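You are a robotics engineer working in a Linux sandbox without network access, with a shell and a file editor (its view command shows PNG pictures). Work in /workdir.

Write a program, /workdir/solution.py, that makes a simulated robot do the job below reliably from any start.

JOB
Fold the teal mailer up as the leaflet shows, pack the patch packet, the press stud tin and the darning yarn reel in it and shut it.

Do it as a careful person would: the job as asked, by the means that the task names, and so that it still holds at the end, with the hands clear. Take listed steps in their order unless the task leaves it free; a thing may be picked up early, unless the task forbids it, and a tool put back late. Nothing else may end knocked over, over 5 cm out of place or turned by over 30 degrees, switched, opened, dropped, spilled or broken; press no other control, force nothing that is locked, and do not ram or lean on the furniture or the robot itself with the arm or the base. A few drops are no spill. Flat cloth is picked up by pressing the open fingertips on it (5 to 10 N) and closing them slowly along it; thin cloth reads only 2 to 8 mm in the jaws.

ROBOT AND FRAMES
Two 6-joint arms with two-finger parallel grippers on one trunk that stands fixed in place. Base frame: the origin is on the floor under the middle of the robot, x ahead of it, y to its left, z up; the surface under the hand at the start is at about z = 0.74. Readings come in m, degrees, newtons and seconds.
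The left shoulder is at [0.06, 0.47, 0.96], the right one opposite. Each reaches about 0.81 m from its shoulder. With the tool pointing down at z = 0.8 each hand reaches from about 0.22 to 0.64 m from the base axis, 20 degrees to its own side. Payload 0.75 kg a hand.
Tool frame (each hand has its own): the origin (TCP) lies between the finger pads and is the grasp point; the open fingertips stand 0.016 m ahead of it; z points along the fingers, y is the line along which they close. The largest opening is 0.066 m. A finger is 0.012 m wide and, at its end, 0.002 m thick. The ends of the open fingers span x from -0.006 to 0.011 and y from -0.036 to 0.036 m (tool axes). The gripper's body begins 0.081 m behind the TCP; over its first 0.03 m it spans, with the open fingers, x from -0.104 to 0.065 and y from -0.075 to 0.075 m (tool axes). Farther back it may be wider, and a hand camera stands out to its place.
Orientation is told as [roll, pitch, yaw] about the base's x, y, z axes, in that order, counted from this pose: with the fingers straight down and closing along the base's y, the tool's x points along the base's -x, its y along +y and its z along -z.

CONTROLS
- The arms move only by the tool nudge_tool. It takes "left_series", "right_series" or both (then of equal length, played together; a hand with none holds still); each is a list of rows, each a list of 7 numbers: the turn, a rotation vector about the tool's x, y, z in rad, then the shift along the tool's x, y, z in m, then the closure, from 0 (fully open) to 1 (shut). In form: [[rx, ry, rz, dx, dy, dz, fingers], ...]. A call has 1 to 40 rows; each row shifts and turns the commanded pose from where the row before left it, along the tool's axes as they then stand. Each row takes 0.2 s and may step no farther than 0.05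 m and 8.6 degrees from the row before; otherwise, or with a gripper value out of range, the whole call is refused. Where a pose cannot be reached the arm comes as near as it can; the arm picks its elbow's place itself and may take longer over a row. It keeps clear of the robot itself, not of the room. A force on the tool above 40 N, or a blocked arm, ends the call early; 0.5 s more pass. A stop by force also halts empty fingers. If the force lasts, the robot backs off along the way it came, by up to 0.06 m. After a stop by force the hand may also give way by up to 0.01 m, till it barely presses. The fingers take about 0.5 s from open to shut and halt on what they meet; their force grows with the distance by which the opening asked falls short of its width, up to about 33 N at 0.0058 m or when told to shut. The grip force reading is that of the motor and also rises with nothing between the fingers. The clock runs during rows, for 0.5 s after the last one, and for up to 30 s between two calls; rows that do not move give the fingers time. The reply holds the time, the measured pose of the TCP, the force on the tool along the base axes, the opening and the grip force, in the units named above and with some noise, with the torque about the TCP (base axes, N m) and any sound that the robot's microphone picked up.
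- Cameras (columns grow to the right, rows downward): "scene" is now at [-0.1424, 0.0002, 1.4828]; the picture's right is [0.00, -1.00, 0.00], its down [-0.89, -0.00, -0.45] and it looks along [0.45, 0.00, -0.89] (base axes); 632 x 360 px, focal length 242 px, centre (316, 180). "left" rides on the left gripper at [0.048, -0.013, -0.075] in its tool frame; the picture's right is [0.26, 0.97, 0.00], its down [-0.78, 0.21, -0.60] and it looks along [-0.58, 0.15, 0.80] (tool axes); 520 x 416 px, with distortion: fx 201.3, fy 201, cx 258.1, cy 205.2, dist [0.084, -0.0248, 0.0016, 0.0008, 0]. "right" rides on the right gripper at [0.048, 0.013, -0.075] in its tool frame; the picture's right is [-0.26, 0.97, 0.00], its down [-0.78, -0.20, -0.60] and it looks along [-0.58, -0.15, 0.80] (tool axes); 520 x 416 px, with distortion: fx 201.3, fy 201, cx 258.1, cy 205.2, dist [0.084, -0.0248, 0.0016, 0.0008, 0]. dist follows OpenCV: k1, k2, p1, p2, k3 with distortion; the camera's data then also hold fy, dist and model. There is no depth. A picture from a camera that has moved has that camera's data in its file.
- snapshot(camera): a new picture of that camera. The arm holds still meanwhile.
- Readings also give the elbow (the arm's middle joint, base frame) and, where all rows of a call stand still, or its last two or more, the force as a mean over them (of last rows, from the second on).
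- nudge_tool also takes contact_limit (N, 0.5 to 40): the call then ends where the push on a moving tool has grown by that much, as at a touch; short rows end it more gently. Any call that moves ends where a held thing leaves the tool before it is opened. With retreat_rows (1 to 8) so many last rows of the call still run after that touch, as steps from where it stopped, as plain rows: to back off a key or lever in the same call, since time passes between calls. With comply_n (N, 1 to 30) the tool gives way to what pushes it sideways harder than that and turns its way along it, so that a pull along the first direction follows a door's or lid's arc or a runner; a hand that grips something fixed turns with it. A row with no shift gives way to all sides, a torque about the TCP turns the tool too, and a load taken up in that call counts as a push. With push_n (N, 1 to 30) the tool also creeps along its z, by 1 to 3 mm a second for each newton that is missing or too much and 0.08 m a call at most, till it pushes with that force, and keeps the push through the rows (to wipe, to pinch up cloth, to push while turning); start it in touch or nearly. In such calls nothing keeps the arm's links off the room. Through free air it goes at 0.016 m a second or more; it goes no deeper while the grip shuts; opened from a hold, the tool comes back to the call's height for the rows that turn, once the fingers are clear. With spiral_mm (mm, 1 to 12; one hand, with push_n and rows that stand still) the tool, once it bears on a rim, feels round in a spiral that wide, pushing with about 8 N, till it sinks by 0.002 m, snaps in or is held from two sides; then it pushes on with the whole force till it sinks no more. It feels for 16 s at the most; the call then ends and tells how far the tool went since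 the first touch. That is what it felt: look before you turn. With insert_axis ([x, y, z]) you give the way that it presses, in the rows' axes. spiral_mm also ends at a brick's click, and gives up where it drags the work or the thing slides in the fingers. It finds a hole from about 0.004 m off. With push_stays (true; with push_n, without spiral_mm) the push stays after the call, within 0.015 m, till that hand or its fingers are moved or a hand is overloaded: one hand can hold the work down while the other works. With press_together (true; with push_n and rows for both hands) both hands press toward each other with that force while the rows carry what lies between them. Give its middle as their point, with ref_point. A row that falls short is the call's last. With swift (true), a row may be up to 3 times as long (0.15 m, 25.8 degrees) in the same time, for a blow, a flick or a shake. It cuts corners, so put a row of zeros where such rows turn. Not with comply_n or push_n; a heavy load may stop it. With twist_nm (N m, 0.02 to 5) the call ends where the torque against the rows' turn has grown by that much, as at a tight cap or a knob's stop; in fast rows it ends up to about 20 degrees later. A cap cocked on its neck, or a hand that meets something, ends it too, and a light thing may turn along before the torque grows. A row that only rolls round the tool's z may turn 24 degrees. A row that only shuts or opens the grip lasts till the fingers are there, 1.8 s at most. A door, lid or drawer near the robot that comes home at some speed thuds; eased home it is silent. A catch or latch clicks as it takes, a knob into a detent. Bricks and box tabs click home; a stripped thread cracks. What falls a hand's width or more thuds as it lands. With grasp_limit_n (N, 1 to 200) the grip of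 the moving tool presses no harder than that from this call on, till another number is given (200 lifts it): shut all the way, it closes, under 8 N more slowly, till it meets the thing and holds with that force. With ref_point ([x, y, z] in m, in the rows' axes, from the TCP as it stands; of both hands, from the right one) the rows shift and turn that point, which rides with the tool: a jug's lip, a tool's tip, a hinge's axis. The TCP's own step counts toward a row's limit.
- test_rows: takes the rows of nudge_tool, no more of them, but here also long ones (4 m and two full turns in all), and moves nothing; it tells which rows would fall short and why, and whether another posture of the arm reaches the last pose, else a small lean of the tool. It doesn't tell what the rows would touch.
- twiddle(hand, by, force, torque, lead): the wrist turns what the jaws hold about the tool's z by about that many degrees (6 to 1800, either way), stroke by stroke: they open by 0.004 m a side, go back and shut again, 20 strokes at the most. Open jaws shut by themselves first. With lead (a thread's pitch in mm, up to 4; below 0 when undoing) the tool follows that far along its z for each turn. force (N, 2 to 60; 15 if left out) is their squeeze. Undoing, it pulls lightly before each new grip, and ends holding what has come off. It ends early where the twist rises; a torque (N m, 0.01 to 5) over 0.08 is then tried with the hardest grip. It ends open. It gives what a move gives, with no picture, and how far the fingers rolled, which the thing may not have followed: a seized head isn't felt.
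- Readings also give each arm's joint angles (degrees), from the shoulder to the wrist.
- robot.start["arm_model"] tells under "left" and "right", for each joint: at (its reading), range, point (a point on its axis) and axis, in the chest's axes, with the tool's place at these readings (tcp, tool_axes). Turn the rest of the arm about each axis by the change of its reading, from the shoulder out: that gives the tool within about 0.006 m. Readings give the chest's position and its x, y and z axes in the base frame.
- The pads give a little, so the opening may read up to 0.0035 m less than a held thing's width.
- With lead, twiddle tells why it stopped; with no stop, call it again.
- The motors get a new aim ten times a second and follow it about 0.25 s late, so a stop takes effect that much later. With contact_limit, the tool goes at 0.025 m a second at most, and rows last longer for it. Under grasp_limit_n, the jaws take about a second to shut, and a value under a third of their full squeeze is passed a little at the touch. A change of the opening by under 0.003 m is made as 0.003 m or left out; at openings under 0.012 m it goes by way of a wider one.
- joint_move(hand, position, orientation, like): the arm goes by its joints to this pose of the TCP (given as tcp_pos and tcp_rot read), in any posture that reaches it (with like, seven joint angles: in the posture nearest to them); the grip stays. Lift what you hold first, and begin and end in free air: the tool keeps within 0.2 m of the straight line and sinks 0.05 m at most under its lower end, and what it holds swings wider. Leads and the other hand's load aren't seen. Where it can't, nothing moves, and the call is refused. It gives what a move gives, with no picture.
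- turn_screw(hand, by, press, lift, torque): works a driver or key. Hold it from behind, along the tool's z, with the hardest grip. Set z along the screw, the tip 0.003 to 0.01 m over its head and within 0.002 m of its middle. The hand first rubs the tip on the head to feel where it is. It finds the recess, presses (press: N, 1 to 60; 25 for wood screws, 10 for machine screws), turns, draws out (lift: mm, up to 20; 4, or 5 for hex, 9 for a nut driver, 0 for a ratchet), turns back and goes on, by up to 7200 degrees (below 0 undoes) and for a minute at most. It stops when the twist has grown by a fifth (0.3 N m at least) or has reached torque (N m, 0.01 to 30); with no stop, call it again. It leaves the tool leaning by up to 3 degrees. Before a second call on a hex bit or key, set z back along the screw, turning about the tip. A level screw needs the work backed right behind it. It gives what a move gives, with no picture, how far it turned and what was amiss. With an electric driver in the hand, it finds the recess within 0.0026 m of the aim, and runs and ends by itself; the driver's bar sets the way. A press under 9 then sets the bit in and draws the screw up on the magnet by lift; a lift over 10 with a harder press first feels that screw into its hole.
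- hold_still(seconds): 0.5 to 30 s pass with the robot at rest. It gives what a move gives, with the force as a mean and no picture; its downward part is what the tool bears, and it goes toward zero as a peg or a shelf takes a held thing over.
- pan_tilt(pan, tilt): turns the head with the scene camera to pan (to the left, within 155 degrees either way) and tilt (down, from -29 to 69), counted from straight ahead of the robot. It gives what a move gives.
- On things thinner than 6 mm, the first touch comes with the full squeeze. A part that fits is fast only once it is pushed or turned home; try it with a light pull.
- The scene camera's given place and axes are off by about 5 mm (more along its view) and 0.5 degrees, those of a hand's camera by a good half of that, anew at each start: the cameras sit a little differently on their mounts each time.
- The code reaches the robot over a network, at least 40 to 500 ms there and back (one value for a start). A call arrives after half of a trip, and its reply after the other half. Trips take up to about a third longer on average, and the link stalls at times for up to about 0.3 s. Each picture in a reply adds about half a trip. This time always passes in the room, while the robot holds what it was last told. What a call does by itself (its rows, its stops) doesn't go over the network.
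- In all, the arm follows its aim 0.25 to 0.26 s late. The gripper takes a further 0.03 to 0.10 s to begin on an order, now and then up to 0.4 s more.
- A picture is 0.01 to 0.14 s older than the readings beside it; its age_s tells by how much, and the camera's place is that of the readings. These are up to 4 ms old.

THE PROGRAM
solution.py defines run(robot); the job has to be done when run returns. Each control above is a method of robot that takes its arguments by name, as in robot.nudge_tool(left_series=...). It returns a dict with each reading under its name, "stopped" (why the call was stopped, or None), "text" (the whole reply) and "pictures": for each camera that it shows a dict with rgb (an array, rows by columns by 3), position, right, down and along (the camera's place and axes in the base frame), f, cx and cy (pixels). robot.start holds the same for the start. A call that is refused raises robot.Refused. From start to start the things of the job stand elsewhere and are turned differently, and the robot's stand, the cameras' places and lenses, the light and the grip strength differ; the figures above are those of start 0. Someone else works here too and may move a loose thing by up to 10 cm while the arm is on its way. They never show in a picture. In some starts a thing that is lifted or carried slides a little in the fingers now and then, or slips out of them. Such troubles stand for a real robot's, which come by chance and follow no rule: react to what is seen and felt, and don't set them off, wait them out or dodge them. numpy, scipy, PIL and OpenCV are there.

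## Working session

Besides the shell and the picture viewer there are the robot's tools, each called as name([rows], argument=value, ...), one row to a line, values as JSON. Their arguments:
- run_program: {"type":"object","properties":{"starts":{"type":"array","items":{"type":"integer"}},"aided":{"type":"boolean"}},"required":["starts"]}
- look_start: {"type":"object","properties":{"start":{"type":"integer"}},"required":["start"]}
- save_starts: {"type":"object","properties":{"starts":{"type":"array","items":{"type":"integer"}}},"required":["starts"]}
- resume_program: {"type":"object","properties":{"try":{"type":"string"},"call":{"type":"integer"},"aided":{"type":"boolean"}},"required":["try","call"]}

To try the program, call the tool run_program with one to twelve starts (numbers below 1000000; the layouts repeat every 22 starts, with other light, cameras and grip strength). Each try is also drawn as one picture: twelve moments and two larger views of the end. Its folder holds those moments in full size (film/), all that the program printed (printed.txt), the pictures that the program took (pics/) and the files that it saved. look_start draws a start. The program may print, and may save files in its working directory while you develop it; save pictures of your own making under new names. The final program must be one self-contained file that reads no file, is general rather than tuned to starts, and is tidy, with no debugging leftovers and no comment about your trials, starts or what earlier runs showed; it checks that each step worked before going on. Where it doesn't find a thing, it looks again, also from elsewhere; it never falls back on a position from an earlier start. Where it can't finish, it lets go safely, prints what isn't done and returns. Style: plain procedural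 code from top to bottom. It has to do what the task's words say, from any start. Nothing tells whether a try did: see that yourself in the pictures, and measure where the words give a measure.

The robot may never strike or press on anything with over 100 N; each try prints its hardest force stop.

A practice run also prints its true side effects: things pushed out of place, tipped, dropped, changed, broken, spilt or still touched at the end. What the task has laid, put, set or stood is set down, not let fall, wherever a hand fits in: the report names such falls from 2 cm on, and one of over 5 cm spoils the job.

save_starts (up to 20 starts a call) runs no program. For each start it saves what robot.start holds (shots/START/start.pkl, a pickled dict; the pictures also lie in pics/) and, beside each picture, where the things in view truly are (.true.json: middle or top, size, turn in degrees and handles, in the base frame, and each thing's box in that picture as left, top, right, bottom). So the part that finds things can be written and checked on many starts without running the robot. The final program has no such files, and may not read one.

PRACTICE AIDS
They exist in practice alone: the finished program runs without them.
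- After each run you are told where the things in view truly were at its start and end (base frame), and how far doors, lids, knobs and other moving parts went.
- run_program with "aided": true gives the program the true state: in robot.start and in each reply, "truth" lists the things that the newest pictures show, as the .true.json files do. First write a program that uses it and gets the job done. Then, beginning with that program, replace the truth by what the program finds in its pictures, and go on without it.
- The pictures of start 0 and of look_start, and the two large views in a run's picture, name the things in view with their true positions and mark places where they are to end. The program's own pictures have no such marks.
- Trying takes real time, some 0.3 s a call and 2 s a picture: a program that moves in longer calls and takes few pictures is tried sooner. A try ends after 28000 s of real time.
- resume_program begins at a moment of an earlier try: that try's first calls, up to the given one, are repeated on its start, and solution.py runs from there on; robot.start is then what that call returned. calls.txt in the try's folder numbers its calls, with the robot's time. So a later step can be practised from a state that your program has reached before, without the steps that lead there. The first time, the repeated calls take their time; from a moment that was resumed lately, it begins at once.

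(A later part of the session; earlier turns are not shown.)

```bash
cd /workdir && cat d2/e_see.py d2/f_find.py
```

```text
# ---------------------------------------------------------------- seeing

def make_rim():
    """Points along the panels' outlines with their panel, outward direction and kind, and a map of the panels."""
    names = list(PANELS)
    labels = np.full((600, 600), -1, np.int32)
    points, outward, owner = [], [], []
    for k, name in enumerate(names):
        outline = np.array(PANELS[name][3], float)
        cv2.fillPoly(labels, [np.round(outline + 300).astype(np.int32)], k)
        for a, b in zip(outline, np.roll(outline, -1, 0)):
            length = np.linalg.norm(b - a)
            count = int(length / 5)
            for u in (np.arange(count) + 1) / (count + 1):
                points.append([*(a + (b - a) * u), MID])
                outward.append([(b - a)[1] / length, (a - b)[0] / length, 0])
                owner.append(k)
    points, outward = np.array(points), np.array(outward)
    beyond = np.round(points + 1.2 * outward + 300).astype(int)
    neighbour = labels[beyond[:, 1], beyond[:, 0]]
    joined = lambda a, b: b >= 0 and (PANELS[names[a]][0] == names[b] or PANELS[names[b]][0] == names[a])
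    return points, outward, np.array(owner), np.array([not joined(a, b) for a, b in zip(owner, neighbour)]), labels


def carried_by(name):
    return [name] + carried_by(PANELS[name][0]) if name != "base" else []


RIM, RIM_OUT, RIM_PANEL, RIM_CUT, PANEL_MAP = make_rim()
MOVED_BY = np.array([[crease in carried_by(name) for crease in CREASES] for name in PANELS])


def make_view(s, picture):
    """A picture with what is needed to place it; s is a hand or the scene camera."""
    rgb = cv2.GaussianBlur(picture["rgb"].astype(np.float32), (0, 0), 0.6)
    axes = Rotation.from_matrix(TO_TABLE @ np.column_stack([picture[k] for k in ("right", "down", "along")])).as_matrix()
    view = dict(s=s, rgb=rgb, bright=np.percentile(rgb.max(2), 90), place=to_table(picture["position"]), axes=axes,
                f=vec(picture["f"], picture.get("fy", picture["f"])), centre=vec(picture["cx"], picture["cy"]),
                dist=vec(*picture.get("dist", (0, 0, 0, 0, 0))))
    if s != SCENE:
        p, R = pose_read(s)
        view.update(q=motor_joints(s), place=R.T @ (view["place"] - p), axes=R.T @ axes)
    return placed(view)


def placed(view):
    """The view with the camera's true place c and axes R, by the calibration."""
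    s = view["s"]
    p, R = (view["place"], view["axes"]) if s == SCENE else true_pose(s, view["q"])
    c, axes = (p, R) if s == SCENE else (p + R @ view["place"], R @ view["axes"])
    return dict(view, pivot=p, c=c + axes @ S["mount"][s][:3], R=axes @ turn(S["mount"][s][3:]))


def project(view, points):
    local = (points - view["c"]) @ view["R"]
    x, y = (local[..., i] / np.maximum(local[..., 2], 1) for i in (0, 1))
    k1, k2, p1, p2, k3 = view["dist"]
    r = np.minimum(x * x + y * y, 3)
    gain = 1 + r * (k1 + r * (k2 + r * k3))
    distorted = np.stack([x * gain + 2 * p1 * x * y + p2 * (r + 2 * x * x), y * gain + p1 * (r + 2 * y * y) + 2 * p2 * x * y], -1)
    return distorted * view["f"] + view["centre"]


def colours(view, pixels):
    """The colours at a two-dimensional array of places; black outside the picture."""
    return cv2.remap(view["rgb"], pixels.astype(np.float32), None, cv2.INTER_LINEAR)


def tealness(rgb):
    return (rgb[..., 1] - rgb[..., 0]) / (rgb[..., 1] + rgb[..., 0] + 30)


def background(view, rgb):
    """Where a colour is neither the mailer's face nor the dark robot."""
    level = rgb.max(-1) / view["bright"]
    return (tealness(rgb) < 0.1) & ((level > 0.7) | ((level > 0.35) & (rgb[..., 0] > 1.3 * rgb[..., 2])))


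def first_hit(c, points, placed_panels, skip):
    """How far beyond each point (below 0: before it) the ray from c first meets a panel other than its own."""
    nearest = np.full(len(points), np.inf)
    length = np.linalg.norm(points - c, axis=1)
    for k, (p0, R0) in enumerate(placed_panels):
        start, way = (c - p0) @ R0, (points - c) @ R0
        t = (MID - start[2]) / (way[:, 2] + 1e-9)
        x, y = np.clip(start[:2] + t[:, None] * way[:, :2] + 300.5, 0, 599).astype(int).T
        nearest = np.where((PANEL_MAP[y, x] == k) & (t > 0) & (skip != k), np.minimum(nearest, (t - 1) * length), nearest)
    return nearest


def outline_in(view, box):
    """The rim points where teal should end in a view: panel, place, pixel, normal and pixels per mm of motion."""
    panels = list(frames(box).values())
    p0, R0 = (np.array([panel[i] for panel in panels])[RIM_PANEL] for i in (0, 1))
    points, out = p0 + np.einsum("nij,nj->ni", R0, RIM), np.einsum("nij,nj->ni", R0, RIM_OUT)
    ray = points - view["c"]
    distance = np.linalg.norm(ray, axis=1)
    ray /= distance[:, None]
    facing = -(ray * R0[:, :, 2]).sum(1)
    across = np.cross(np.cross(R0[:, :, 2], out), ray) * -np.sign(facing)[:, None]
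    slant = np.linalg.norm(across, axis=1)
    across /= slant[:, None] + 1e-9
    points = points + MID * np.where(RIM_CUT[:, None], R0[:, :, 2] * np.sign(facing)[:, None], across)
    pixels = project(view, points)
    scale = view["f"][0] / distance
    keep = ((ray @ view["R"][:, 2] > 0.5) & (slant > 0.3) & (abs(facing) * scale > 0.06)
            & ((pixels > 4) & (pixels < vec(*view["rgb"].shape[1::-1]) - 5)).all(1))
    points, pixels, across, panel, scale = points[keep], pixels[keep], across[keep], RIM_PANEL[keep], scale[keep]
    cut_face = (RIM_CUT * -CARD * (ray * out).sum(1))[keep] * scale
    free = np.isinf(first_hit(view["c"], points + across * (1 + 2 / scale)[:, None], panels, panel))
    keep = (first_hit(view["c"], points, panels, panel) > -4) & (free | (cut_face > 1.5))
    points, pixels, across = points[keep], pixels[keep], across[keep]
    slopes = np.stack([project(view, points + 0.1 * axis) - pixels for axis in EYE], -1) / 0.1
    along = np.einsum("nij,nj->ni", slopes, np.cross(across, points - view["c"]))
    normal = along[:, ::-1] * (-1, 1) / np.linalg.norm(along, axis=1)[:, None]
    gain = np.einsum("ni,nij->nj", normal, slopes)
    sign = np.sign((gain * across).sum(1))[:, None]
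    return panel[keep], points, pixels, normal * sign, gain * sign


def teal_ends(view, pixels, normals, reach):
    """How many pixels along its normal from each pixel the nearest end of the teal is; nan where there is none."""
    if not len(pixels):
        return np.zeros(0)
    count = int(2 * reach.max()) + 5
    steps = np.arange(-count, count + 1) / 2
    rgb = colours(view, pixels[:, None] + normals[:, None] * steps[:, None])
    green = rgb[..., 1] - rgb[..., 0]
    fall = green[:, :-2] - green[:, 2:]
    before, peak, after = fall[:, 2:-4], fall[:, 3:-3], fall[:, 4:-2]
    found = (peak > 4) & (peak >= before) & (peak > after) & (tealness(rgb[:, :-8]) > 0.14) & background(view, rgb[:, 8:])
    offsets = steps[4:-4] + 0.25 * (after - before) / np.maximum(2 * peak - before - after, 1e-3)
    offsets = np.where(found & (abs(offsets) < reach[:, None]), offsets, np.inf)
    best = offsets[np.arange(len(pixels)), abs(offsets).argmin(1)]
    return np.where(np.isinf(best), np.nan, best)


def twists(points, axes):
    """The motions, as columns of turn and shift, that one degree about each axis makes."""
    return np.radians(np.hstack([axes, np.cross(points, axes)])).T


def free_motions(point, axes=EYE):
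    return np.hstack([np.vstack([0 * EYE, axes]), twists(point, axes.T)])


def box_motions(box):
    """The motions of each panel for a change of the box's place, turn and creases."""
    panels = frames(box)
    hinges = [(panels[name][0] + panels[name][1] @ vec(*PANELS[name][1], MID), panels[name][1] @ vec(*PANELS[name][2], 0))
              for name in CREASES]
    motions = np.hstack([free_motions(box["p"]), twists(*map(np.array, zip(*hinges)))])
    return motions * np.hstack([np.ones((len(PANELS), 6)), MOVED_BY])[:, None]


def changed(box, x):
    return dict({name: box[name] + a for name, a in zip(CREASES, x[6:])}, p=box["p"] + x[:3], R=turn(x[3:6]) @ box["R"])


def shifted(view, x):
    """The view with its camera moved, and turned about the fingertips or the head."""
    return dict(view, c=view["pivot"] + turn(x[3:]) @ (view["c"] - view["pivot"]) + x[:3], R=turn(x[3:]) @ view["R"])


def edge_rows(view, box, motions, cov):
    """Finds the outline in a view. motions tells how each unknown moves each panel against the camera."""
    panel, points, pixels, normals, gain = outline_in(view, box)
    J = np.einsum("ni,nik->nk", np.hstack([np.cross(points, gain), gain]), motions[panel])
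    noise = np.hypot(0.25, 0.4 * np.linalg.norm(gain, axis=1))
    spread = np.sqrt(((J @ cov) * J).sum(1) + noise ** 2)
    offsets = teal_ends(view, pixels, normals, np.clip(2.5 * spread, 2, 50))
    seen = np.isfinite(offsets)
    return J[seen] / noise[seen, None], offsets[seen] / noise[seen], (spread / noise)[seen]


def robust_step(rows, J0, r0):
    """The change that fits the edge rows best, given the plain rows J0 x = r0, and its covariance."""
    J, r, spread = (np.concatenate(part) for part in zip(*rows))
    x = np.zeros(J.shape[1])
    for narrow in (1, 0.8, 0.6, 0.5):
        weight = 0.15 / (1 + ((r - J @ x) / np.maximum(narrow * spread, 1.5)) ** 2) ** 2
        cov = np.linalg.inv((J.T * weight) @ J + J0.T @ J0)
        x = cov @ ((J.T * weight) @ r + J0.T @ r0)
    return x, cov, (abs(r - J @ x) < 2).sum()


def fit_box(views, guess, doubt, slack, holds):
    """Fits the mailer's place and creases to views. doubt: how far each may be from the guess; slack: each camera."""
    count = len(doubt)
    sigma = np.concatenate([doubt, *slack])
    x, cov = np.zeros(len(sigma)), np.diag(sigma ** 2)
    for _ in range(12):
        box = changed(guess, x[:count])
        motions = np.pad(box_motions(box), ((0, 0), (0, 0), (0, len(x) - count)))
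        J0, r0, rows = [np.diag(1 / sigma)], [-x / sigma], []
        for i, view in enumerate(views):
            own, relative = slice(count + 6 * i, count + 6 * i + 6), motions.copy()
            relative[:, :, own] = -free_motions(view["pivot"])
            rows.append(edge_rows(shifted(view, x[own]), box, relative, cov))
        for (panel, point, axes), (p, R), play_in_grip in holds:
            held = on(panel, point, axes, box=box)
            motion, local = motions[list(PANELS).index(panel)], frames(box)[panel][1].T
            sliding, turning = motion[3:] + np.cross(motion[:3].T, held["p"]).T, np.degrees(motion[:3])
            J0.append(np.vstack([local @ sliding, local @ turning]) / play_in_grip[:, None])
            r0.append(np.concatenate([local @ (p - held["p"]), local @ turn_of(R @ held["R"].T)]) / play_in_grip)
        step, sure, support = robust_step(rows, np.vstack(J0), np.concatenate(r0))
        x, cov = x + step, 0.5 * cov + 0.5 * sure
    return changed(guess, x[:count]), np.sqrt(np.diag(sure))[:count], support


def fit_cameras(views, guess):
    """Fits the errors of both arms and of the cameras' mounts, and the flat blank's place, to views of that blank."""
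    sigma = np.concatenate([(6, 6, 0.2, 0.03, 0.03, 2), (3, 3, 4.5, 0.3, 0.3, 0.3)]
                           + [(1.7, 1.7, 3, 0.2, 0.2, 0.2, 1.2, 0.6, 0.6, 3, 1.5, 2, 3, 3, 1.2, 0.2, 0.2, 0.01)] * 2)
    first = {SCENE: 6, LEFT: 12, RIGHT: 30}
    x, cov = np.zeros(len(sigma)), np.diag(sigma ** 2)
    for _ in range(18):
        for s, i in first.items():
            S["mount"][s] = x[i:i + 6]
            if s != SCENE:
                S["arm"][s] = x[i + 6:i + 18]
        box, rows = dict(guess, p=guess["p"] + x[:3], R=turn(x[3:6]) @ guess["R"]), []
        for view in map(placed, views):
            s, motions = view["s"], np.zeros((6, len(x)))
            own = [free_motions(view["c"], view["R"])]
            if s != SCENE:
                own += [twists(*chain(s, view["q"] + S["arm"][s][:6])[2:]), free_motions(shoulder(s))]
            motions[:, :6] = free_motions(box["p"])
            motions[:, first[s]:first[s] + 6 * len(own)] = -np.hstack(own)
            rows.append(edge_rows(view, box, np.broadcast_to(motions, (len(PANELS), 6, len(x))), cov))
        step, sure, support = robust_step(rows, np.diag(1 / sigma), -x / sigma)
        x, cov = x + step, 0.55 * cov + 0.45 * sure
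    return box, [(abs(r) < 2).mean() if len(r) > 20 else 0 for _, r, _ in rows]


def evidence(view):
    """For each pixel: 1 on teal, -1 where there is surely no mailer, 0 on the dark robot."""
    if "evidence" not in view:
        view["evidence"] = ((tealness(view["rgb"]) > 0.14) * 1.0 - background(view, view["rgb"])).astype(np.float32)
    return view["evidence"]


def silhouette(view, box):
    mask = np.zeros(view["rgb"].shape[:2], np.float32)
    for k, (p0, R0) in enumerate(frames(box).values()):
        pixels = project(view, p0 + RIM[RIM_PANEL == k] @ R0.T)
        cv2.fillPoly(mask, [np.clip(8 * pixels, -2e4, 2e4).astype(np.int32)], 1, shift=3)
    return mask


def cover(view, box):
    """The share of teal in what shows of the place where the box is thought to be."""
    seen = silhouette(view, box) * evidence(view)
    return (seen > 0).sum() / (abs(seen).sum() + 30)


def on_level(view, pixel, z):
    """The point at height z that a pixel of the scene camera shows."""
    ray = view["R"] @ vec(*(pixel - view["centre"]) / view["f"], 1)
    return view["c"] + ray * (z - view["c"][2]) / ray[2]


def locate(view, box):
    """Seeks the mailer, in its present shape, all over the near part of the table in a scene view."""
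    middle = box["p"] + vec(0, 0, 0.4 * max(p[2] + R[2] @ vec(*np.mean(PANELS[name][3], 0), 0) for name, (p, R) in frames(box).items()))
    teal = np.pad(evidence(view), 50)
    for turns in (np.arange(-60, 61, 6), np.arange(-9, 10, 1.5)):
        tries = []
        for yaw in turns:
            turned = dict(box, R=rz(yaw) @ box["R"])
            _, score, _, at = cv2.minMaxLoc(cv2.matchTemplate(teal, silhouette(view, turned), cv2.TM_CCORR))
            tries.append((score, on_level(view, project(view, middle) + at - 50, middle[2]) - middle, turned))
        _, shift, box = max(tries, key=lambda t: t[0])
        box, middle = dict(box, p=box["p"] + shift), middle + shift
    return box


def likeness(view, box):
    """The teal area, less the background's, in square mm, within the box's silhouette."""
    return (silhouette(view, box) * evidence(view)).sum() * (np.linalg.norm(box["p"] - view["c"]) / view["f"][0]) ** 2


def likeliest(views, boxes, guess):
    """The box that suits the views best; the guess stands unless another is clearly better."""
    return max([guess, *boxes], key=lambda box: sum(likeness(view, box) for view in views) + 200 * (box is guess))


# The things to pack: half length, half width and height. Their colours are told against the wood's.
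PACKET, TIN, REEL = "patch packet", "press stud tin", "darning yarn reel"
SIZE = {PACKET: (35, 22, 18), TIN: (24, 24, 20), REEL: (17, 17, 30)}
TINT = dict(paper=vec(0, -0.2, -0.3), blue=vec(-0.3, -0.55, -0.7), grey=vec(-0.3, -0.12, -0.18), cream=vec(0.15, -0.1, -0.17),
            red=vec(-0.6, 0.6, -0.08), flange=vec(0, 0.04, -0.06), shade=vec(-0.6, 0.12, 0.05), hole=vec(-1, 0.05, 0),
            yarn=vec(-0.7, 0.1, 0.5))
TINT_WEIGHT = vec(0.3, 1.5, 1)
LEAST_SCORE = {PACKET: 0.68, TIN: 0.5, REEL: 0.52}


def tints(view):
    """Brightness, redness and yellowness of each pixel against the wood's; zero on the robot and the mailer."""
    def tint(rgb):
        logs = np.log(rgb + 12)
        return np.stack([logs.mean(-1), logs[..., 0] - logs[..., 1], logs[..., 1] - logs[..., 2]], -1)
    rgb = view["rgb"]
    X, Y = np.meshgrid(np.arange(-500, 501, 10.0), np.arange(240, 660, 10.0))
    table = colours(view, project(view, np.stack([X, Y, 0 * X], -1)))
    wood = tint(table[background(view, table)])
    teal = cv2.dilate(((tealness(rgb) > 0.05) & (rgb[..., 2] < 1.12 * rgb[..., 1])).astype(np.uint8), np.ones((3, 3)))
    level = np.maximum(rgb.max(2), 3 * (rgb[..., 1] - rgb[..., 2])) / view["bright"]
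    shown = np.clip((level - 0.3) / 0.15, 0, 1) * (1 - teal)
    return ((tint(rgb) - (np.median(wood, 0) if len(wood) else 0)) * TINT_WEIGHT * shown[..., None]).astype(np.float32)


def portrait(name, lying, yaw, lean, step):
    """How a thing looks when a picture is laid on the level of its top; lean is the shift for each mm of depth."""
    length, width, height = SIZE[name]
    grid = np.stack(np.meshgrid(*[np.arange(-56, 57, step)] * 2), -1)
    picture = np.zeros((*grid.shape[:2], 3), np.float32)
    for depth in np.linspace(height, -4 * lying, 13):
        x, y = np.moveaxis((grid - lean * depth) @ rz(yaw)[:2, :2], -1, 0)
        r, along = (np.hypot(depth + width - height, y), abs(x)) if lying else (np.hypot(x, y), abs(depth - height / 2))
        if name == PACKET:
            inside = (abs(x) < length) & (abs(y) < width)
            parts = [(inside, "grey")] if depth else [(inside, "paper"), (inside & (y < -9.3), "blue")]
        elif name == TIN:
            parts = [(r < width, "red" if depth < 9 else "grey"), (r < (0 if depth else 21.3), "cream")]
        else:
            end = (along > 12) & (along <= 15)
            parts = [((r < 15) & (along < 15), "yarn"), (end & (r < width), "shade" if lying else "flange"), (end & (r < 2.6), "hole")]
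        for where, colour in parts:
            picture[where] = TINT[colour] * TINT_WEIGHT
    return picture


def match(view, tint, name, lying, centre, reach, step, yaws):
    """The score, place and turn of the best likeness to a thing within reach of a centre."""
    top = centre + SIZE[name][2] * UP
    X, Y = np.meshgrid(*(np.arange(-r - 56, r + 57, step) for r in reach))
    points = top + np.stack([X, Y, 0 * X], -1)
    patch = cv2.remap(tint, project(view, points).astype(np.float32), None, cv2.INTER_LINEAR)
    below = view["c"][1] + (points[..., 1] - view["c"][1]) * view["c"][2] / max(view["c"][2] - top[2], 30)
    patch[(below < TABLE_EDGE + 8) | (below > 690)] = 0
    ray = view["c"] - top
    tries = []
    for yaw in yaws if name == PACKET or lying else [0]:
        picture = portrait(name, lying, yaw, ray[:2] / max(ray[2], 30), step)
        window = cv2.dilate(picture.any(2).astype(np.float32), np.ones((2 * int(6 / step) + 1,) * 2))
        picture = cv2.GaussianBlur(picture, (0, 0), 0.9 * np.linalg.norm(ray) / view["f"][0] / step)
        energy = (picture ** 2).sum()
        there = np.maximum(cv2.matchTemplate((patch ** 2).sum(2), window, cv2.TM_CCORR), 0)
        _, score, _, at = cv2.minMaxLoc(cv2.matchTemplate(patch, picture, cv2.TM_CCORR) / np.sqrt(energy * (there + 0.1 * energy)))
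        tries.append((score, centre + vec(*(step * vec(*at) - reach), 0), yaw))
    return max(tries, key=lambda t: t[0])


def find_in(view, name, centre, reach):
    """A thing's place and turn in a view, and whether it lies on its side; None if it is not there."""
    tint, tries = tints(view), []
    for lying in (False, True) if name == REEL else (False,):
        _, p, yaw = match(view, tint, name, lying, centre, reach, 2, np.arange(0, 360, 15))
        score, p, yaw = match(view, tint, name, lying, p, (10, 10), 1, yaw + np.arange(-12, 13, 2))
        dev_note("find", name, view["s"], round(score, 2), p, yaw, lying)
        tries.append((score - 0.03 * lying, dict(p=p, yaw=wrap(yaw, 180), lying=lying)))
    score, thing = max(tries, key=lambda t: t[0])
    return thing if score > LEAST_SCORE[name] - 0.12 * (max(reach) < 50) else None
```

```bash
cd /workdir && cat d2/g_look.py d2/z_run.py d2/c_dev.py d2/vt.py; cat mk.sh key.sh sum.sh ed.py
```

```text
# ---------------------------------------------------------------- looking

SURVEY = [((60, 290, 190), (0.35, -0.7, 0.6), (1, 0, 0)), ((110, 450, 130), (0.42, 0, 0.9), (1, 0, 0)),
          ((50, 440, 70), (0.72, 0.45, 0.53), (0.2, -0.3, -1)), ((150, 340, 70), (0.87, 0.06, 0.48), (0, 0, -1)),
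          ((180, 380, 70), (0.82, 0, 0.57), (0, -1, 0)), ((80, 370, 80), (0, -0.47, 0.88), (0, -1, 0)),
          ((230, 470, 110), (0, -0.33, 0.95), (0.8, 0.6, 0)), ((200, 400, 130), (0, -0.33, 0.95), (0, 1, 0)),
          ((40, 270, 70), (0.3, 0.42, 1), (0, 1, 0))]


def snap(s):
    camera = HAND.get(s, "scene")
    reply = S["robot"].snapshot(camera=camera)
    dev_snap(s, reply)
    return make_view(s, reply["pictures"][camera])


def parked(s):
    return dict(p=vec(300 * s, 330, 240), R=tool((0.15 * s, 0, 1), (0.6 * s, -0.8, 0)), push=NO_PUSH, wrist=1)


def find_blank():
    """Seeks the flat blank with the scene camera, turning the head if need be. Gives the view that shows it."""
    for pan, tilt in ((0, 52), (20, 48), (-20, 48)):
        S["reply"] = S["robot"].pan_tilt(pan=pan, tilt=tilt)
        view = snap(SCENE)
        S["box"] = locate(view, flat_box(-8 * pan, 350))
        if cover(view, S["box"]) > 0.8:
            return view
    require(False, "the flat mailer is not in sight")


def calibrate():
    """Both hands look at the flat blank from many sides, which tells how far the arms and cameras err."""
    S.update(arm={s: np.zeros(12) for s in HAND}, mount={s: np.zeros(6) for s in (*HAND, SCENE)})
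    for s in HAND:
        take_over(s)
    move({s: [dict(parked(s), gap=66)] for s in HAND})
    views = [find_blank()]
    for s in HAND:
        mirror = vec(s, 1, 1)
        for p, wrist, camera in SURVEY:
            move({s: [dict(p=mirror * p, R=tool(mirror * wrist, mirror * camera), wrist=1), {}]})
            views.append(snap(s))
        move({s: [parked(s)]})
    views.append(snap(SCENE))
    dev_note("flips", (evidence(views[0]) * evidence(views[-1]) < 0).sum())
    require((evidence(views[0]) * evidence(views[-1]) < 0).sum() < 150, "the mailer moved during the survey")
    S["box"], support = fit_cameras(views, S["box"])
    dev_calibrated(support)
    for s in HAND:
        S["aim"][s]["p"], S["aim"][s]["R"] = true_pose(s, S["joints"][s])
    require(np.median(support) > 0.7, "the survey's pictures do not agree")


def levelled(box):
    return dict(box, p=vec(*box["p"][:2], 0), R=rz(yaw_of(box)))


def yaw_of(box):
    return np.degrees(np.arctan2(box["R"][1, 0], box["R"][0, 0]))


def look(*hands, others=()):
    """Updates the mailer's place and creases from the scene camera and these hands'. others: what else it may be like."""
    if dev_dry(): return
    views = [snap(s) for s in (SCENE, *hands)]
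    box, doubt = likeliest(views, others, S["box"]), (5, 5, 5, 4, 4, 4)
    if box["p"][2] < 3.5:
        box, doubt = levelled(box), (5, 5, 0.5, 0.5, 0.5, 3)
    if box["p"][2] < 3.5 and not S["hold"]:
        elsewhere = locate(views[0], box)
        if likeness(views[0], elsewhere) > 1.1 * likeness(views[0], box):
            box = likeliest(views, [dict(other, p=elsewhere["p"], R=elsewhere["R"]) for other in others], elsewhere)
    holds = [(hold, tip_pose(s), vec(3, 3, 1, 2, 2, 3)) for s, hold in S["hold"].items()]
    slack = [np.repeat((0.5, 0.03) if view["s"] == SCENE else (0.7, 0.15), 3) for view in views]
    dev_before(box, doubt, holds)
    S["box"], sigma, support = fit_box(views, box, [*doubt, *(S["doubt"][name] for name in CREASES)], slack, holds)
    dev_looked(views, sigma, support)
    for s in S["hold"]:
        note_hold(s)
    return views


def as_held(box):
    """The box, in its shape, where a hand holds it, or else on the table."""
    if not S["hold"]:
        return levelled(box)
    s, hold = next(iter(S["hold"].items()))
    held, (p, R) = on(*hold, box=box), tip_pose(s)
    spin = R @ held["R"].T
    return dict(box, p=p + spin @ (box["p"] - held["p"]), R=spin @ box["R"])


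def look_afresh(creases):
    """Finds where the mailer has got to and how far these creases have sprung back."""
    for name in creases:
        S["box"], S["doubt"][name] = as_held(S["box"]), 6
        look(LEFT, RIGHT, others=[as_held(shaped(**{name: a})) for a in range(0, 96, 8)])


def note_hold(s):
    """Notes how far the card has slid and turned between the fingers of a hand."""
    panel, _, axes = S["hold"][s]
    p0, R0 = frames(S["box"])[panel]
    p, R = tip_pose(s)
    S["hold"][s] = (panel, vec(*((p - p0) @ R0)[:2], MID), rz(turn_of(R0.T @ R @ axes.T)[2]) @ axes)


def find(name):
    """Seeks a thing all over the table: with the scene camera, then with a hand's from several places."""
    if dev_dry(): return S["things"].setdefault(name, dict(p={PACKET: vec(-274, 523, 0), TIN: vec(311, 378, 0), REEL: vec(221, 505, 0)}[name], yaw=18, lying=False))
    thing, s = find_in(snap(SCENE), name, vec(0, 440, 0), (480, 220)), PACKER[name]
    for x, y in ((50, 330), (20, 360), (340, 300), (340, 440), (260, 500)):
        if thing is None:
            move({s: [dict(parked(s), p=vec(x * s, y, 170), gap=66), {}]})
            thing = find_in(snap(s), name, vec((x - 40) * s, y + 50, 0), (150, 130))
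    require(thing, "the %s is not in sight" % name)
    S["things"][name] = thing
    return thing


# ---------------------------------------------------------------- the job

def draw_back():
    """After a mishap: forgets lost grips and parks each hand that neither carries a thing nor holds the mailer up."""
    for s in list(S["widths"]):
        if gap(s) < 0.4 * S["widths"][s] or S["hold"].get(s, ("front",))[0] not in ("front", "lid"):
            del S["widths"][s]
            S["hold"].pop(s, None)
    for s in HAND:
        if s not in S["widths"]:
            take_over(s)
            open_hand(s, gap(s) + 22)
            move({s: [backed(S["aim"][s], 60)]})
            move({s: [*outward(s, 30), parked(s)]})


def put_everything_down():
    if S["hold"]:
        follow(shaped(p=vec(0, HOME, 1), R=EYE))
        let_go(list(S["hold"]), 60, 30, lift=14)
    for s in list(S["widths"]):
        up, aside = outward(s, 60)
        set_down(s, [up, aside, dict(p=vec(*aside["p"][:2], 10))], [aside])
    draw_back()


def attempt(step, arguments=(), creases=()):
    """Whether a step worked within a few tries. creases: those that may have sprung back after a mishap."""
    for again in range(4):
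        try:
            if again:
                draw_back()
                look_afresh(creases)
            step(*arguments)
            return True
        except (RuntimeError, S["robot"].Refused) as trouble:
            print("Trouble:", trouble)
            dev_peek()
            mark("trouble")
    return False


STEPS = [
    ("find the flat mailer", calibrate, (), []),
    ("raise the front and back walls", raise_walls, (), ["front", "back"]),
    *(("fold in the %s %s ear" % (HAND[s], wall), fold_ear, (s, wall), ["front"]) for s in HAND for wall in ("back", "front")),
    *(("roll and lock the %s wall" % HAND[s], lock_wall, (s,), ["front", side(s, "outer"), side(s, "top")]) for s in (RIGHT, LEFT)),
    *(("pack the " + name, pack, (name,), []) for name in PACKER),
    ("crease the lid's wings", crease_wings, (), ["left wing", "right wing"]),
    ("fold in the lid's wings", squeeze_wings, (), []),
    ("crease the tuck flap", crease_tuck, (), ["lid", "tuck"]),
    ("shut the lid", shut_lid, (), ["lid", "tuck"]),
]
FROM = []


def run(robot):
    begin(robot)
    for i, (_, *step) in enumerate(STEPS):
        if dev_skip(i): continue
        if not dev_attempt(*step):
            attempt(put_everything_down)
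            print("Not done:", "; ".join(words for words, *_ in STEPS[i:]))
            return
        mark(MARKS[i])
    print("The mailer is folded, packed and shut.")

import pickle, sys
np.set_printoptions(precision=1, suppress=True, linewidth=200)
DRY = "dry" in globals()
if not DRY:
    def print(*a): open("out.txt", "a").write(" ".join(str(x) for x in a) + "\n")
    def dev_check(tracks, shapes): pass
RES = []; LOG = []; HIST = {}
KEEP = ("command", "joints", "aim", "heading", "trim", "hold", "box", "arm", "mount", "droop", "things", "doubt", "widths", "fresh", "gauge", "truebox", "trueitems", "step")
def dev_after():
    if DRY: return
    RES.append({s: (S["joints"][s].copy(), motor_joints(s), S["heading"][s].copy(), S["trim"][s].copy(), S["aim"][s]["push"], s in S["hold"], S["reply"]["t"]) for s in S["joints"]})
    for l in S["reply"]["text"].split("\n"):
        if l and not l.startswith(("t:", "left_", "right_", "chest", "head pan", "left joints", "right joints", "stops so far")): print("   >>", l)
def mark(name):
    if DRY: print("==", name, round(S["reply"]["t"])); return
    S["nsnap_at"] = S.get("nsnap", -1); HIST[name] = pickle.dumps({k: S[k] for k in KEEP if k in S}); pickle.dump(HIST, open("state.pkl", "wb")); pickle.dump(LOG + [dict(tag="end", count=S.get("nsnap", -1) + 1)], open("log.pkl", "wb")); pickle.dump(RES, open("res.pkl", "wb"))
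    print("== MARK", name, "t", S["reply"]["t"])
def resume(robot):
    import glob
    best = None
    for run in FROM:
        d = min(glob.glob("/workdir/runs/" + run + "*"), key=len); H = pickle.load(open(d + "/state.pkl", "rb"))
        for name, t in dict(re.findall(r"MARK (\S+) t (\S+)", open(d + "/out.txt").read())).items():
            st = pickle.loads(H[name]); off = abs(float(t) - robot.start["t"]) + sum(np.linalg.norm(fk(s, st["joints"][s])[0] - pose_read(s)[0]) for s in HAND) / 20
            if best is None or off < best[0]: best = (off, name, H, run)
    _, name, H, run = best; HIST.update(H); S.update(pickle.loads(H[name])); print("resumed", run, name, round(best[0], 1))
    return {"both": "cal"}.get(name, name)
TRUE = {"front wall": ("front", (0, -82.75)), "back wall": ("back", (0, 82.9)), "lid": ("lid", (0, 164.1)), "tuck flap": ("tuck", (0, 242))}
for _s in HAND:
    for _a, _b, _c in (("front ear", "front ear", (113.6, -81.6)), ("back ear", "back ear", (113.6, 81.6)), ("outer wall", "outer", (122.4, 0)), ("wall top", "top", (154.8, 0)), ("inner wall", "inner", (186.5, 0)), ("lid wing", "wing", (103.4, 165))):
        TRUE[side(_s, _a)] = (side(_s, _b), (_s * _c[0], _c[1]))
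def true_box(truth, box):
    T = {t["name"].replace("teal mailer ", ""): t for t in truth}; box = dict(box); pts = []
    for k, (name, c) in TRUE.items():
        if k in T: box[name] = T[k]["now"]; pts.append((name, vec(*c, MID), to_table(T[k]["centre"])))
    if "teal mailer" in T: pts.append(("base", vec(0, 0, MID), to_table(T["teal mailer"]["centre"])))
    if len(pts) < 3: return box
    free = [k for k in ("back", "front") if k not in T and k + " wall" not in T and any(n in (("lid", "tuck", "left wing", "right wing") if k == "back" else ("left front ear", "right front ear")) for n, _, _ in pts)]
    B = np.array([p for _, _, p in pts])
    def res(x):
        F = frames(dict(box, p=x[:3], R=turn(x[3:6]), **dict(zip(free, x[6:])))); A = np.array([F[n][0] + F[n][1] @ c for n, c, _ in pts])
        return np.r_[(A - B).ravel(), (x[3:6] - turn_of(box["R"])) * 0.02, (x[6:] - [box[k] for k in free]) * 0.02]
    x = least_squares(res, np.r_[box["p"], turn_of(box["R"]), [box[k] for k in free]], loss="soft_l1", f_scale=0.5).x
    return dict(box, p=x[:3], R=turn(x[3:6]), seen=[n for n, _, _ in pts] + free, **dict(zip(free, x[6:])))
def short(n): return n.replace("left ", "L").replace("right ", "R").replace("front ear", "fe").replace("back ear", "be")
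def dev_dry(): return DRY
def dev_note(*a):
    if not DRY: print("   .", *a)
def where():
    import inspect
    f = [f for f in inspect.stack() if not f.function.startswith("dev_") and f.function not in ("where", "look", "snap")]
    return f[0].function + ("<" + f[1].function if f[0].function in ("pinch", "square_up") else "")
SNAPS = []
def dev_snap(s, r):
    S["nsnap"] = S.get("nsnap", -1) + 1; SNAPS.append(dict(s=s, n=S["nsnap"], reply={k: v for k, v in S["reply"].items() if k not in ("pictures", "arm_model", "truth")}))
    if "truth" in r: dev_truth(r["truth"])
def dev_truth(truth):
    box = true_box(truth, S.get("truebox") or flat_box(0, 350)); S["seen"] = S.get("seen", set()) | set(box.pop("seen", [])); S["truebox"] = box
    for t in truth:
        if t["name"] in SIZE:
            p = to_table(t["centre"]); old = S.setdefault("trueitems", {}).get(t["name"]); S["trueitems"][t["name"]] = (p, t["yaw"], t["tilt"])
            if old is None or np.linalg.norm(old[0] - p) > 3: print("   ITEM", t["name"], gauged(dict(p=p, R=EYE))["p"], t["yaw"], t["tilt"], "t", S["reply"]["t"])
def gauged(box):
    p, R = S.get("gauge", (np.zeros(3), EYE)); return dict(box, p=p + R @ box["p"], R=R @ box["R"])
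def dev_calibrated(support):
    LOG.append(dict(tag="cal", snaps=SNAPS[:], box=S["box"], arm=dict(S["arm"]), mount=dict(S["mount"]))); SNAPS.clear()
    print("cal support", np.array(support).round(2) * 100)
    if "truebox" in S:
        t = S["truebox"]; R = rz(yaw_of(S["box"]) - yaw_of(t)); S["gauge"] = ((S["box"]["p"] - R @ t["p"]) * (1, 1, 0), R)
        S["fault"] = next((list(f) for k, f in FAULTS.items() if np.linalg.norm(t["p"][:2] - k) < 2.5), [])
        print("   true", t["p"], round(yaw_of(t), 1), "gauge", S["box"]["p"] - t["p"], round(yaw_of(S["box"]) - yaw_of(t), 2))
def shape_text(box, seen=None):
    plain = lambda k: abs(box[k]) < 1.5 or (S["doubt"][k] <= 0.5 and abs(S["box"][k]) > 50 and abs(box[k] - S["box"][k]) < 4)
    return "p %s r %s " % (box["p"], turn_of(box["R"])) + " ".join("%s=%.0f%s" % (short(k), box[k], "" if seen is None or k in seen else "?") for k in CREASES if not plain(k))
def hold_text(box):
    out = ""
    for s, hold in S["hold"].items():
        p0, R0 = frames(box)[hold[0]]; p, R = tip_pose(s)
        out += " | %s dp %s dr %s err %s F %s" % (HAND[s][0].upper(), (R0.T @ (p - p0) - hold[1]).round(), turn_of(R0.T @ R @ hold[2].T).round(), (p - S["aim"][s]["p"]).round(), (TO_TABLE @ S["reply"][HAND[s] + "_ft_force"]).round())
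    return out
def dev_before(box, doubt, holds): S["before"] = dict(guess=box, doubt=[*doubt, *(S["doubt"][k] for k in CREASES)], holds=holds, prior=S["box"])
def dev_looked(views, sigma, support):
    box = S["box"]; e = dict(S["before"], tag=where(), snaps=SNAPS[-len(views):], box=box, arm=dict(S["arm"]), mount=dict(S["mount"]), hold=dict(S["hold"]), sigma=sigma); SNAPS.clear(); seen = S.pop("seen", set())
    if "truth" in S["robot"].start:
        t = e["true"] = gauged(S["truebox"]); e["seen"] = seen
        print("#%d" % len(LOG), e["tag"], "t%d" % S["reply"]["t"], shape_text(t, seen), "ERR", box["p"] - t["p"], turn_of(box["R"] @ t["R"].T), " ".join("%s%+.0f" % (short(k), box[k] - t[k]) for k in CREASES if abs(box[k] - t[k]) > 3 and k in seen), "n", support)
    else: print("#%d" % len(LOG), e["tag"], "t%d" % S["reply"]["t"], "EST", shape_text(box), "n", support, "cover %.2f" % cover(views[0], box))
    LOG.append(e)
def dev_peek(*cams):
    if DRY or "truth" not in S["robot"].start or S.get("step", 0) < globals().get("PEEK_FROM", 0): return
    for s in (SCENE, *cams): snap(s)
    t = gauged(S["truebox"]); seen = S.pop("seen", set())
    print("#%d" % len(LOG), "(" + where() + ")", "t%d" % S["reply"]["t"], shape_text(t, seen), hold_text(t))
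    LOG.append(dict(tag=where(), snaps=SNAPS[-1 - len(cams):], true=t, seen=seen, box=S["box"], arm=dict(S["arm"]), mount=dict(S["mount"]), hold=dict(S["hold"]))); SNAPS.clear()
def dev_tray_view(name):
    s = PACKER[name]; move({s: [dict(parked(s), p=vec(50 * s, 330, 170), gap=66), {}]}); find_in(snap(s), name, vec(10 * s, 380, 0), (150, 130)); move({s: [parked(s)]})

MARKS = "cal walls lbe lfe rbe rfe rwall lwall packet tin reel creased wings tuck shut".split()
def dev_skip(i):
    if i == 0 and S["robot"].start["t"] > 1:
        name = resume(S["robot"]); S["first"] = globals().get("FIRST", S.get("step")) if name == "trouble" else MARKS.index(name) + 1
        if name == "trouble": draw_back(); look_afresh(STEPS[S["first"]][3])
    S["step"] = i
    return i < S.get("first", 0)
def dev_attempt(*step):
    try: return attempt(*step)
    except Exception:
        import traceback; print(traceback.format_exc()); mark("crash"); return False
FAULTS = {}
def dev_fault(tag):
    """dev: opens a hand at a chosen moment, to try the recovery"""
    if DRY or "fault" not in S or not S["fault"] or S["fault"][0][0] != tag: return
    _, s, *rows = S["fault"].pop(0); print("   FAULT", tag, s); keep = S["aim"][s]["gap"]; w = S["widths"].pop(s)
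    play({s: [dict(S["aim"][s], gap=min(w + 14, 66))] * 6}); move({s: [backed(S["aim"][s], 25 if s not in S["hold"] else 45)]}); play({s: [dict(S["aim"][s], gap=keep)] * 8}); S["widths"][s] = w; check_grips()
def dev_over(tag, s, way):
    if not DRY and S.get("fault") and S["fault"][0][0] == tag: move({s: way}); dev_fault(tag)
def dev_layout(n):
    import json, glob
    T = json.load(open(glob.glob('/workdir/shots/%d/pics/*scene*.true.json' % n)[0])); T = T if isinstance(T, list) else [x for x in T.values() if isinstance(x, list)][0]
    return tuple(float(v) for v in to_table([t for t in T if t["name"] == "teal mailer"][0]["centre"])[:2].round(1))
import pickle,glob,sys,time
dry=True
for f in ('a_base','b_move','c_dev','e_see','f_find'): exec(open('/workdir/d2/%s.py'%f).read())
S["arm"]={s:np.zeros(12) for s in HAND}
S["mount"]={s:np.zeros(6) for s in (-1,0,1)}
CAM={'scene':0,'left':-1,'right':1}
import json
def rundir(run): return sorted(glob.glob('/workdir/runs/'+run+'*'),key=len)[0]
def load(run): return pickle.load(open(rundir(run)+'/log.pkl','rb'))
def views_of(run,e,L):
    files=sorted((f for f in glob.glob(rundir(run)+'/pics/*.json') if not f.endswith('true.json')),key=lambda f:int(f.split('/')[-1].split('_')[0]))[-L[-1]['count']:]
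    S["arm"],S["mount"]=dict(e['arm']),dict(e['mount']); out=[]
    for sn in e['snaps']:
        f=files[sn['n']]; P=json.load(open(f)); P['rgb']=cv2.imread(f[:-4]+'png')[:,:,::-1]; S["reply"]=sn['reply']; out.append(make_view(sn['s'],P))
    return out
def plain(view,box,model=None,label=''):
    k=4 if view['s']==0 else 2; im=(255*(np.ascontiguousarray(view['rgb'][:,:,::-1])/255.)**0.8).astype(np.uint8); im=cv2.resize(im,None,fx=k,fy=k,interpolation=cv2.INTER_CUBIC)
    if model:
        for n,(p0,R0) in frames(model).items():
            Q=np.c_[PANELS[n][3],np.full(len(PANELS[n][3]),1.4)]@R0.T+p0
            if ((Q-view['c'])@view['R'][:,2]>5).all(): cv2.polylines(im,[((project(view,Q)+.5)*k).astype(np.int32)],True,(0,0,255))
    if view['s']==0:
        c=project(view,box['p']+[0,30,40])*k; im=cv2.getRectSubPix(im,(650,520),(float(c[0]),float(c[1])))
    else: im=im[::-1,::-1]
    im=cv2.resize(np.ascontiguousarray(im),(520,416),interpolation=cv2.INTER_AREA); cv2.putText(im,label,(4,16),0,0.5,(0,255,255),1); return im
def view_of(e):
    S["reply"]=e.get('reply',e); return make_view(CAM[e['cam']],e['pic'])
def overlay(view,box,reach=6,label='',k=None):
    im=np.ascontiguousarray(view['rgb'][:,:,::-1]); im=(255*(im/255.)**0.8).astype(np.uint8); k=k or (4 if view['s']==0 else 1)
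    im=cv2.resize(im,None,fx=k,fy=k,interpolation=cv2.INTER_CUBIC)
    panel,points,pixels,normals,gain=outline_in(view,box); off=teal_ends(view,pixels,normals,np.clip(reach*np.linalg.norm(gain,axis=1),2,50))
    f=lambda p:tuple(int(round(a*16)) for a in (p+0.5)*k-0.5)
    for p,n,o in zip(pixels,normals,off):
        cv2.circle(im,f(p),20,(0,0,255) if np.isfinite(o) else (255,0,255),-1,shift=4)
        if np.isfinite(o): cv2.line(im,f(p),f(p+n*o),(0,255,255),1,shift=4)
    if view['s']==0:
        c=(project(view,box['p']+[0,40,30])*k).astype(int); im=cv2.getRectSubPix(im,(650,520),(float(c[0]),float(c[1])))
    else: im=im[::-1,::-1]
    im=cv2.resize(np.ascontiguousarray(im),(520,416),interpolation=cv2.INTER_AREA); cv2.putText(im,label,(4,16),0,0.5,(0,255,255),1); return im
def sheet(ims,cols=3,sc=1):
    cols=min(cols,len(ims)); ims=list(ims)
    while len(ims)%cols: ims.append(ims[0]*0)
    im=np.vstack([np.hstack(ims[i:i+cols]) for i in range(0,len(ims),cols)]); cv2.imwrite('/workdir/v/a.png',cv2.resize(im,None,fx=sc,fy=sc,interpolation=cv2.INTER_AREA))
# sh mk.sh [mark RUN...] -> solution.py (dev build); prints the call numbers to resume from
cat d2/a_base.py d2/b_move.py d2/c_dev.py d2/e_see.py d2/f_find.py d2/g_look.py d2/h_steps.py d2/z_run.py > solution.py
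if [ -n "$1" ]; then m=$1; shift; echo "FROM = '$*'.split()" >> solution.py; for r in $*; do echo $r $(sh call.sh $r $m); done; fi
true
# sh key.sh RUN : one block of key figures per start
for d in $(ls -d runs/$1 2>/dev/null || ls -d runs/$1*); do python3 - $d <<'PY'
import sys,re
t=open(sys.argv[1]+'/out.txt').read(); L=t.split('\n'); o=[]
g=lambda l,k:(re.search(r'\b'+k+r'=(-?\d+)',l) or [0,'0'])[1]
for l in L:
    l=re.sub(r' +',' ',l)
    if l.startswith('== MARK'): o.append('['+l.split()[2]+']' if l.split()[2]!='shut' else '[shut t%s]'%l.split()[4])
    elif 'Trouble' in l or 'NOT DONE' in l or 'Traceback' in l or 'stopped in' in l or 'REFUSED' in l or 'thud' in l or 'FAULT' in l or 'Not done' in l or 'out of reach' in l: o.append('\n  !!'+l.strip()[:110]+'\n ')
    elif '(fold_back_wall)' in l: o.append('b%s/%s'%(g(l,'back'),g(l,'lid')))
    elif '(roll_wall)' in l and 'gap' in o[-1]: o.append('b%s t%s/%s'%(g(l,'back'),g(l,'Rtop'),g(l,'Ltop')))
    elif re.match(r'#\d+ hold_front',l): o.append('b%s/%s'%(g(l,'back'),g(l,'lid')))
    elif re.match(r'#\d+ (squeeze_wings|crease_tuck|press_lid|\(tuck_in\))',l): o.append('w%s,%s l%s t%s'%(g(l,'Lwing'),g(l,'Rwing'),g(l,'lid'),g(l,'tuck')) if 'wings' in l else 'l%s t%s'%(g(l,'lid'),g(l,'tuck')))
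    elif re.match(r' \. (gap|click|flips)',l): o.append(l[3:].replace(' ',':'))
    elif l.startswith(' . ear'): o.append('e'+l.split()[2])
    elif l.startswith(' . onward'): o.append('slide')
    elif l.startswith(' . tips'): o[-1]+='.'
    elif l.startswith(' . in tray'): o.append('in'+l.split()[-1])
print(sys.argv[1][5:],' '.join(o))
PY
done
# sh sum.sh RUN [from-mark] [width] : compact log of all starts of a run
for d in $(ls -d runs/$1 2>/dev/null || ls -d runs/$1*); do echo "--- $d"; awk -v m="MARK $2 " 'BEGIN{on=(m=="MARK  ")} on{print} index($0,m){on=1}' $d/out.txt | grep -v -e '^cal support' -e ' \. find' -e 'stops so far' -e 'ITEM.*t [0-9]\.' | sed 's/\[ */[/g; s/\. / /g; s/\.\]/]/g; s/-0\([] ]\)/0\1/g; s/  */ /g' | cut -c1-${3:-200}; done
def sub(f, a, b, n=1):
    f = '/workdir/d2/' + f; t = open(f).read(); assert t.count(a) >= 1, (f, a); assert n == 0 or t.count(a) == 1, ("ambiguous", f, a); open(f, 'w').write(t.replace(a, b))
def func(f, name, text):
    import re
    f = '/workdir/d2/' + f; t = open(f).read(); m = re.search(r'^def %s\(.*?(?=^\S|\Z)' % name, t, re.S | re.M); assert m, name
    tail = re.search(r'\n*$', m[0])[0]; open(f, 'w').write(t[:m.start()] + text.strip('\n') + tail + t[m.end():])
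```

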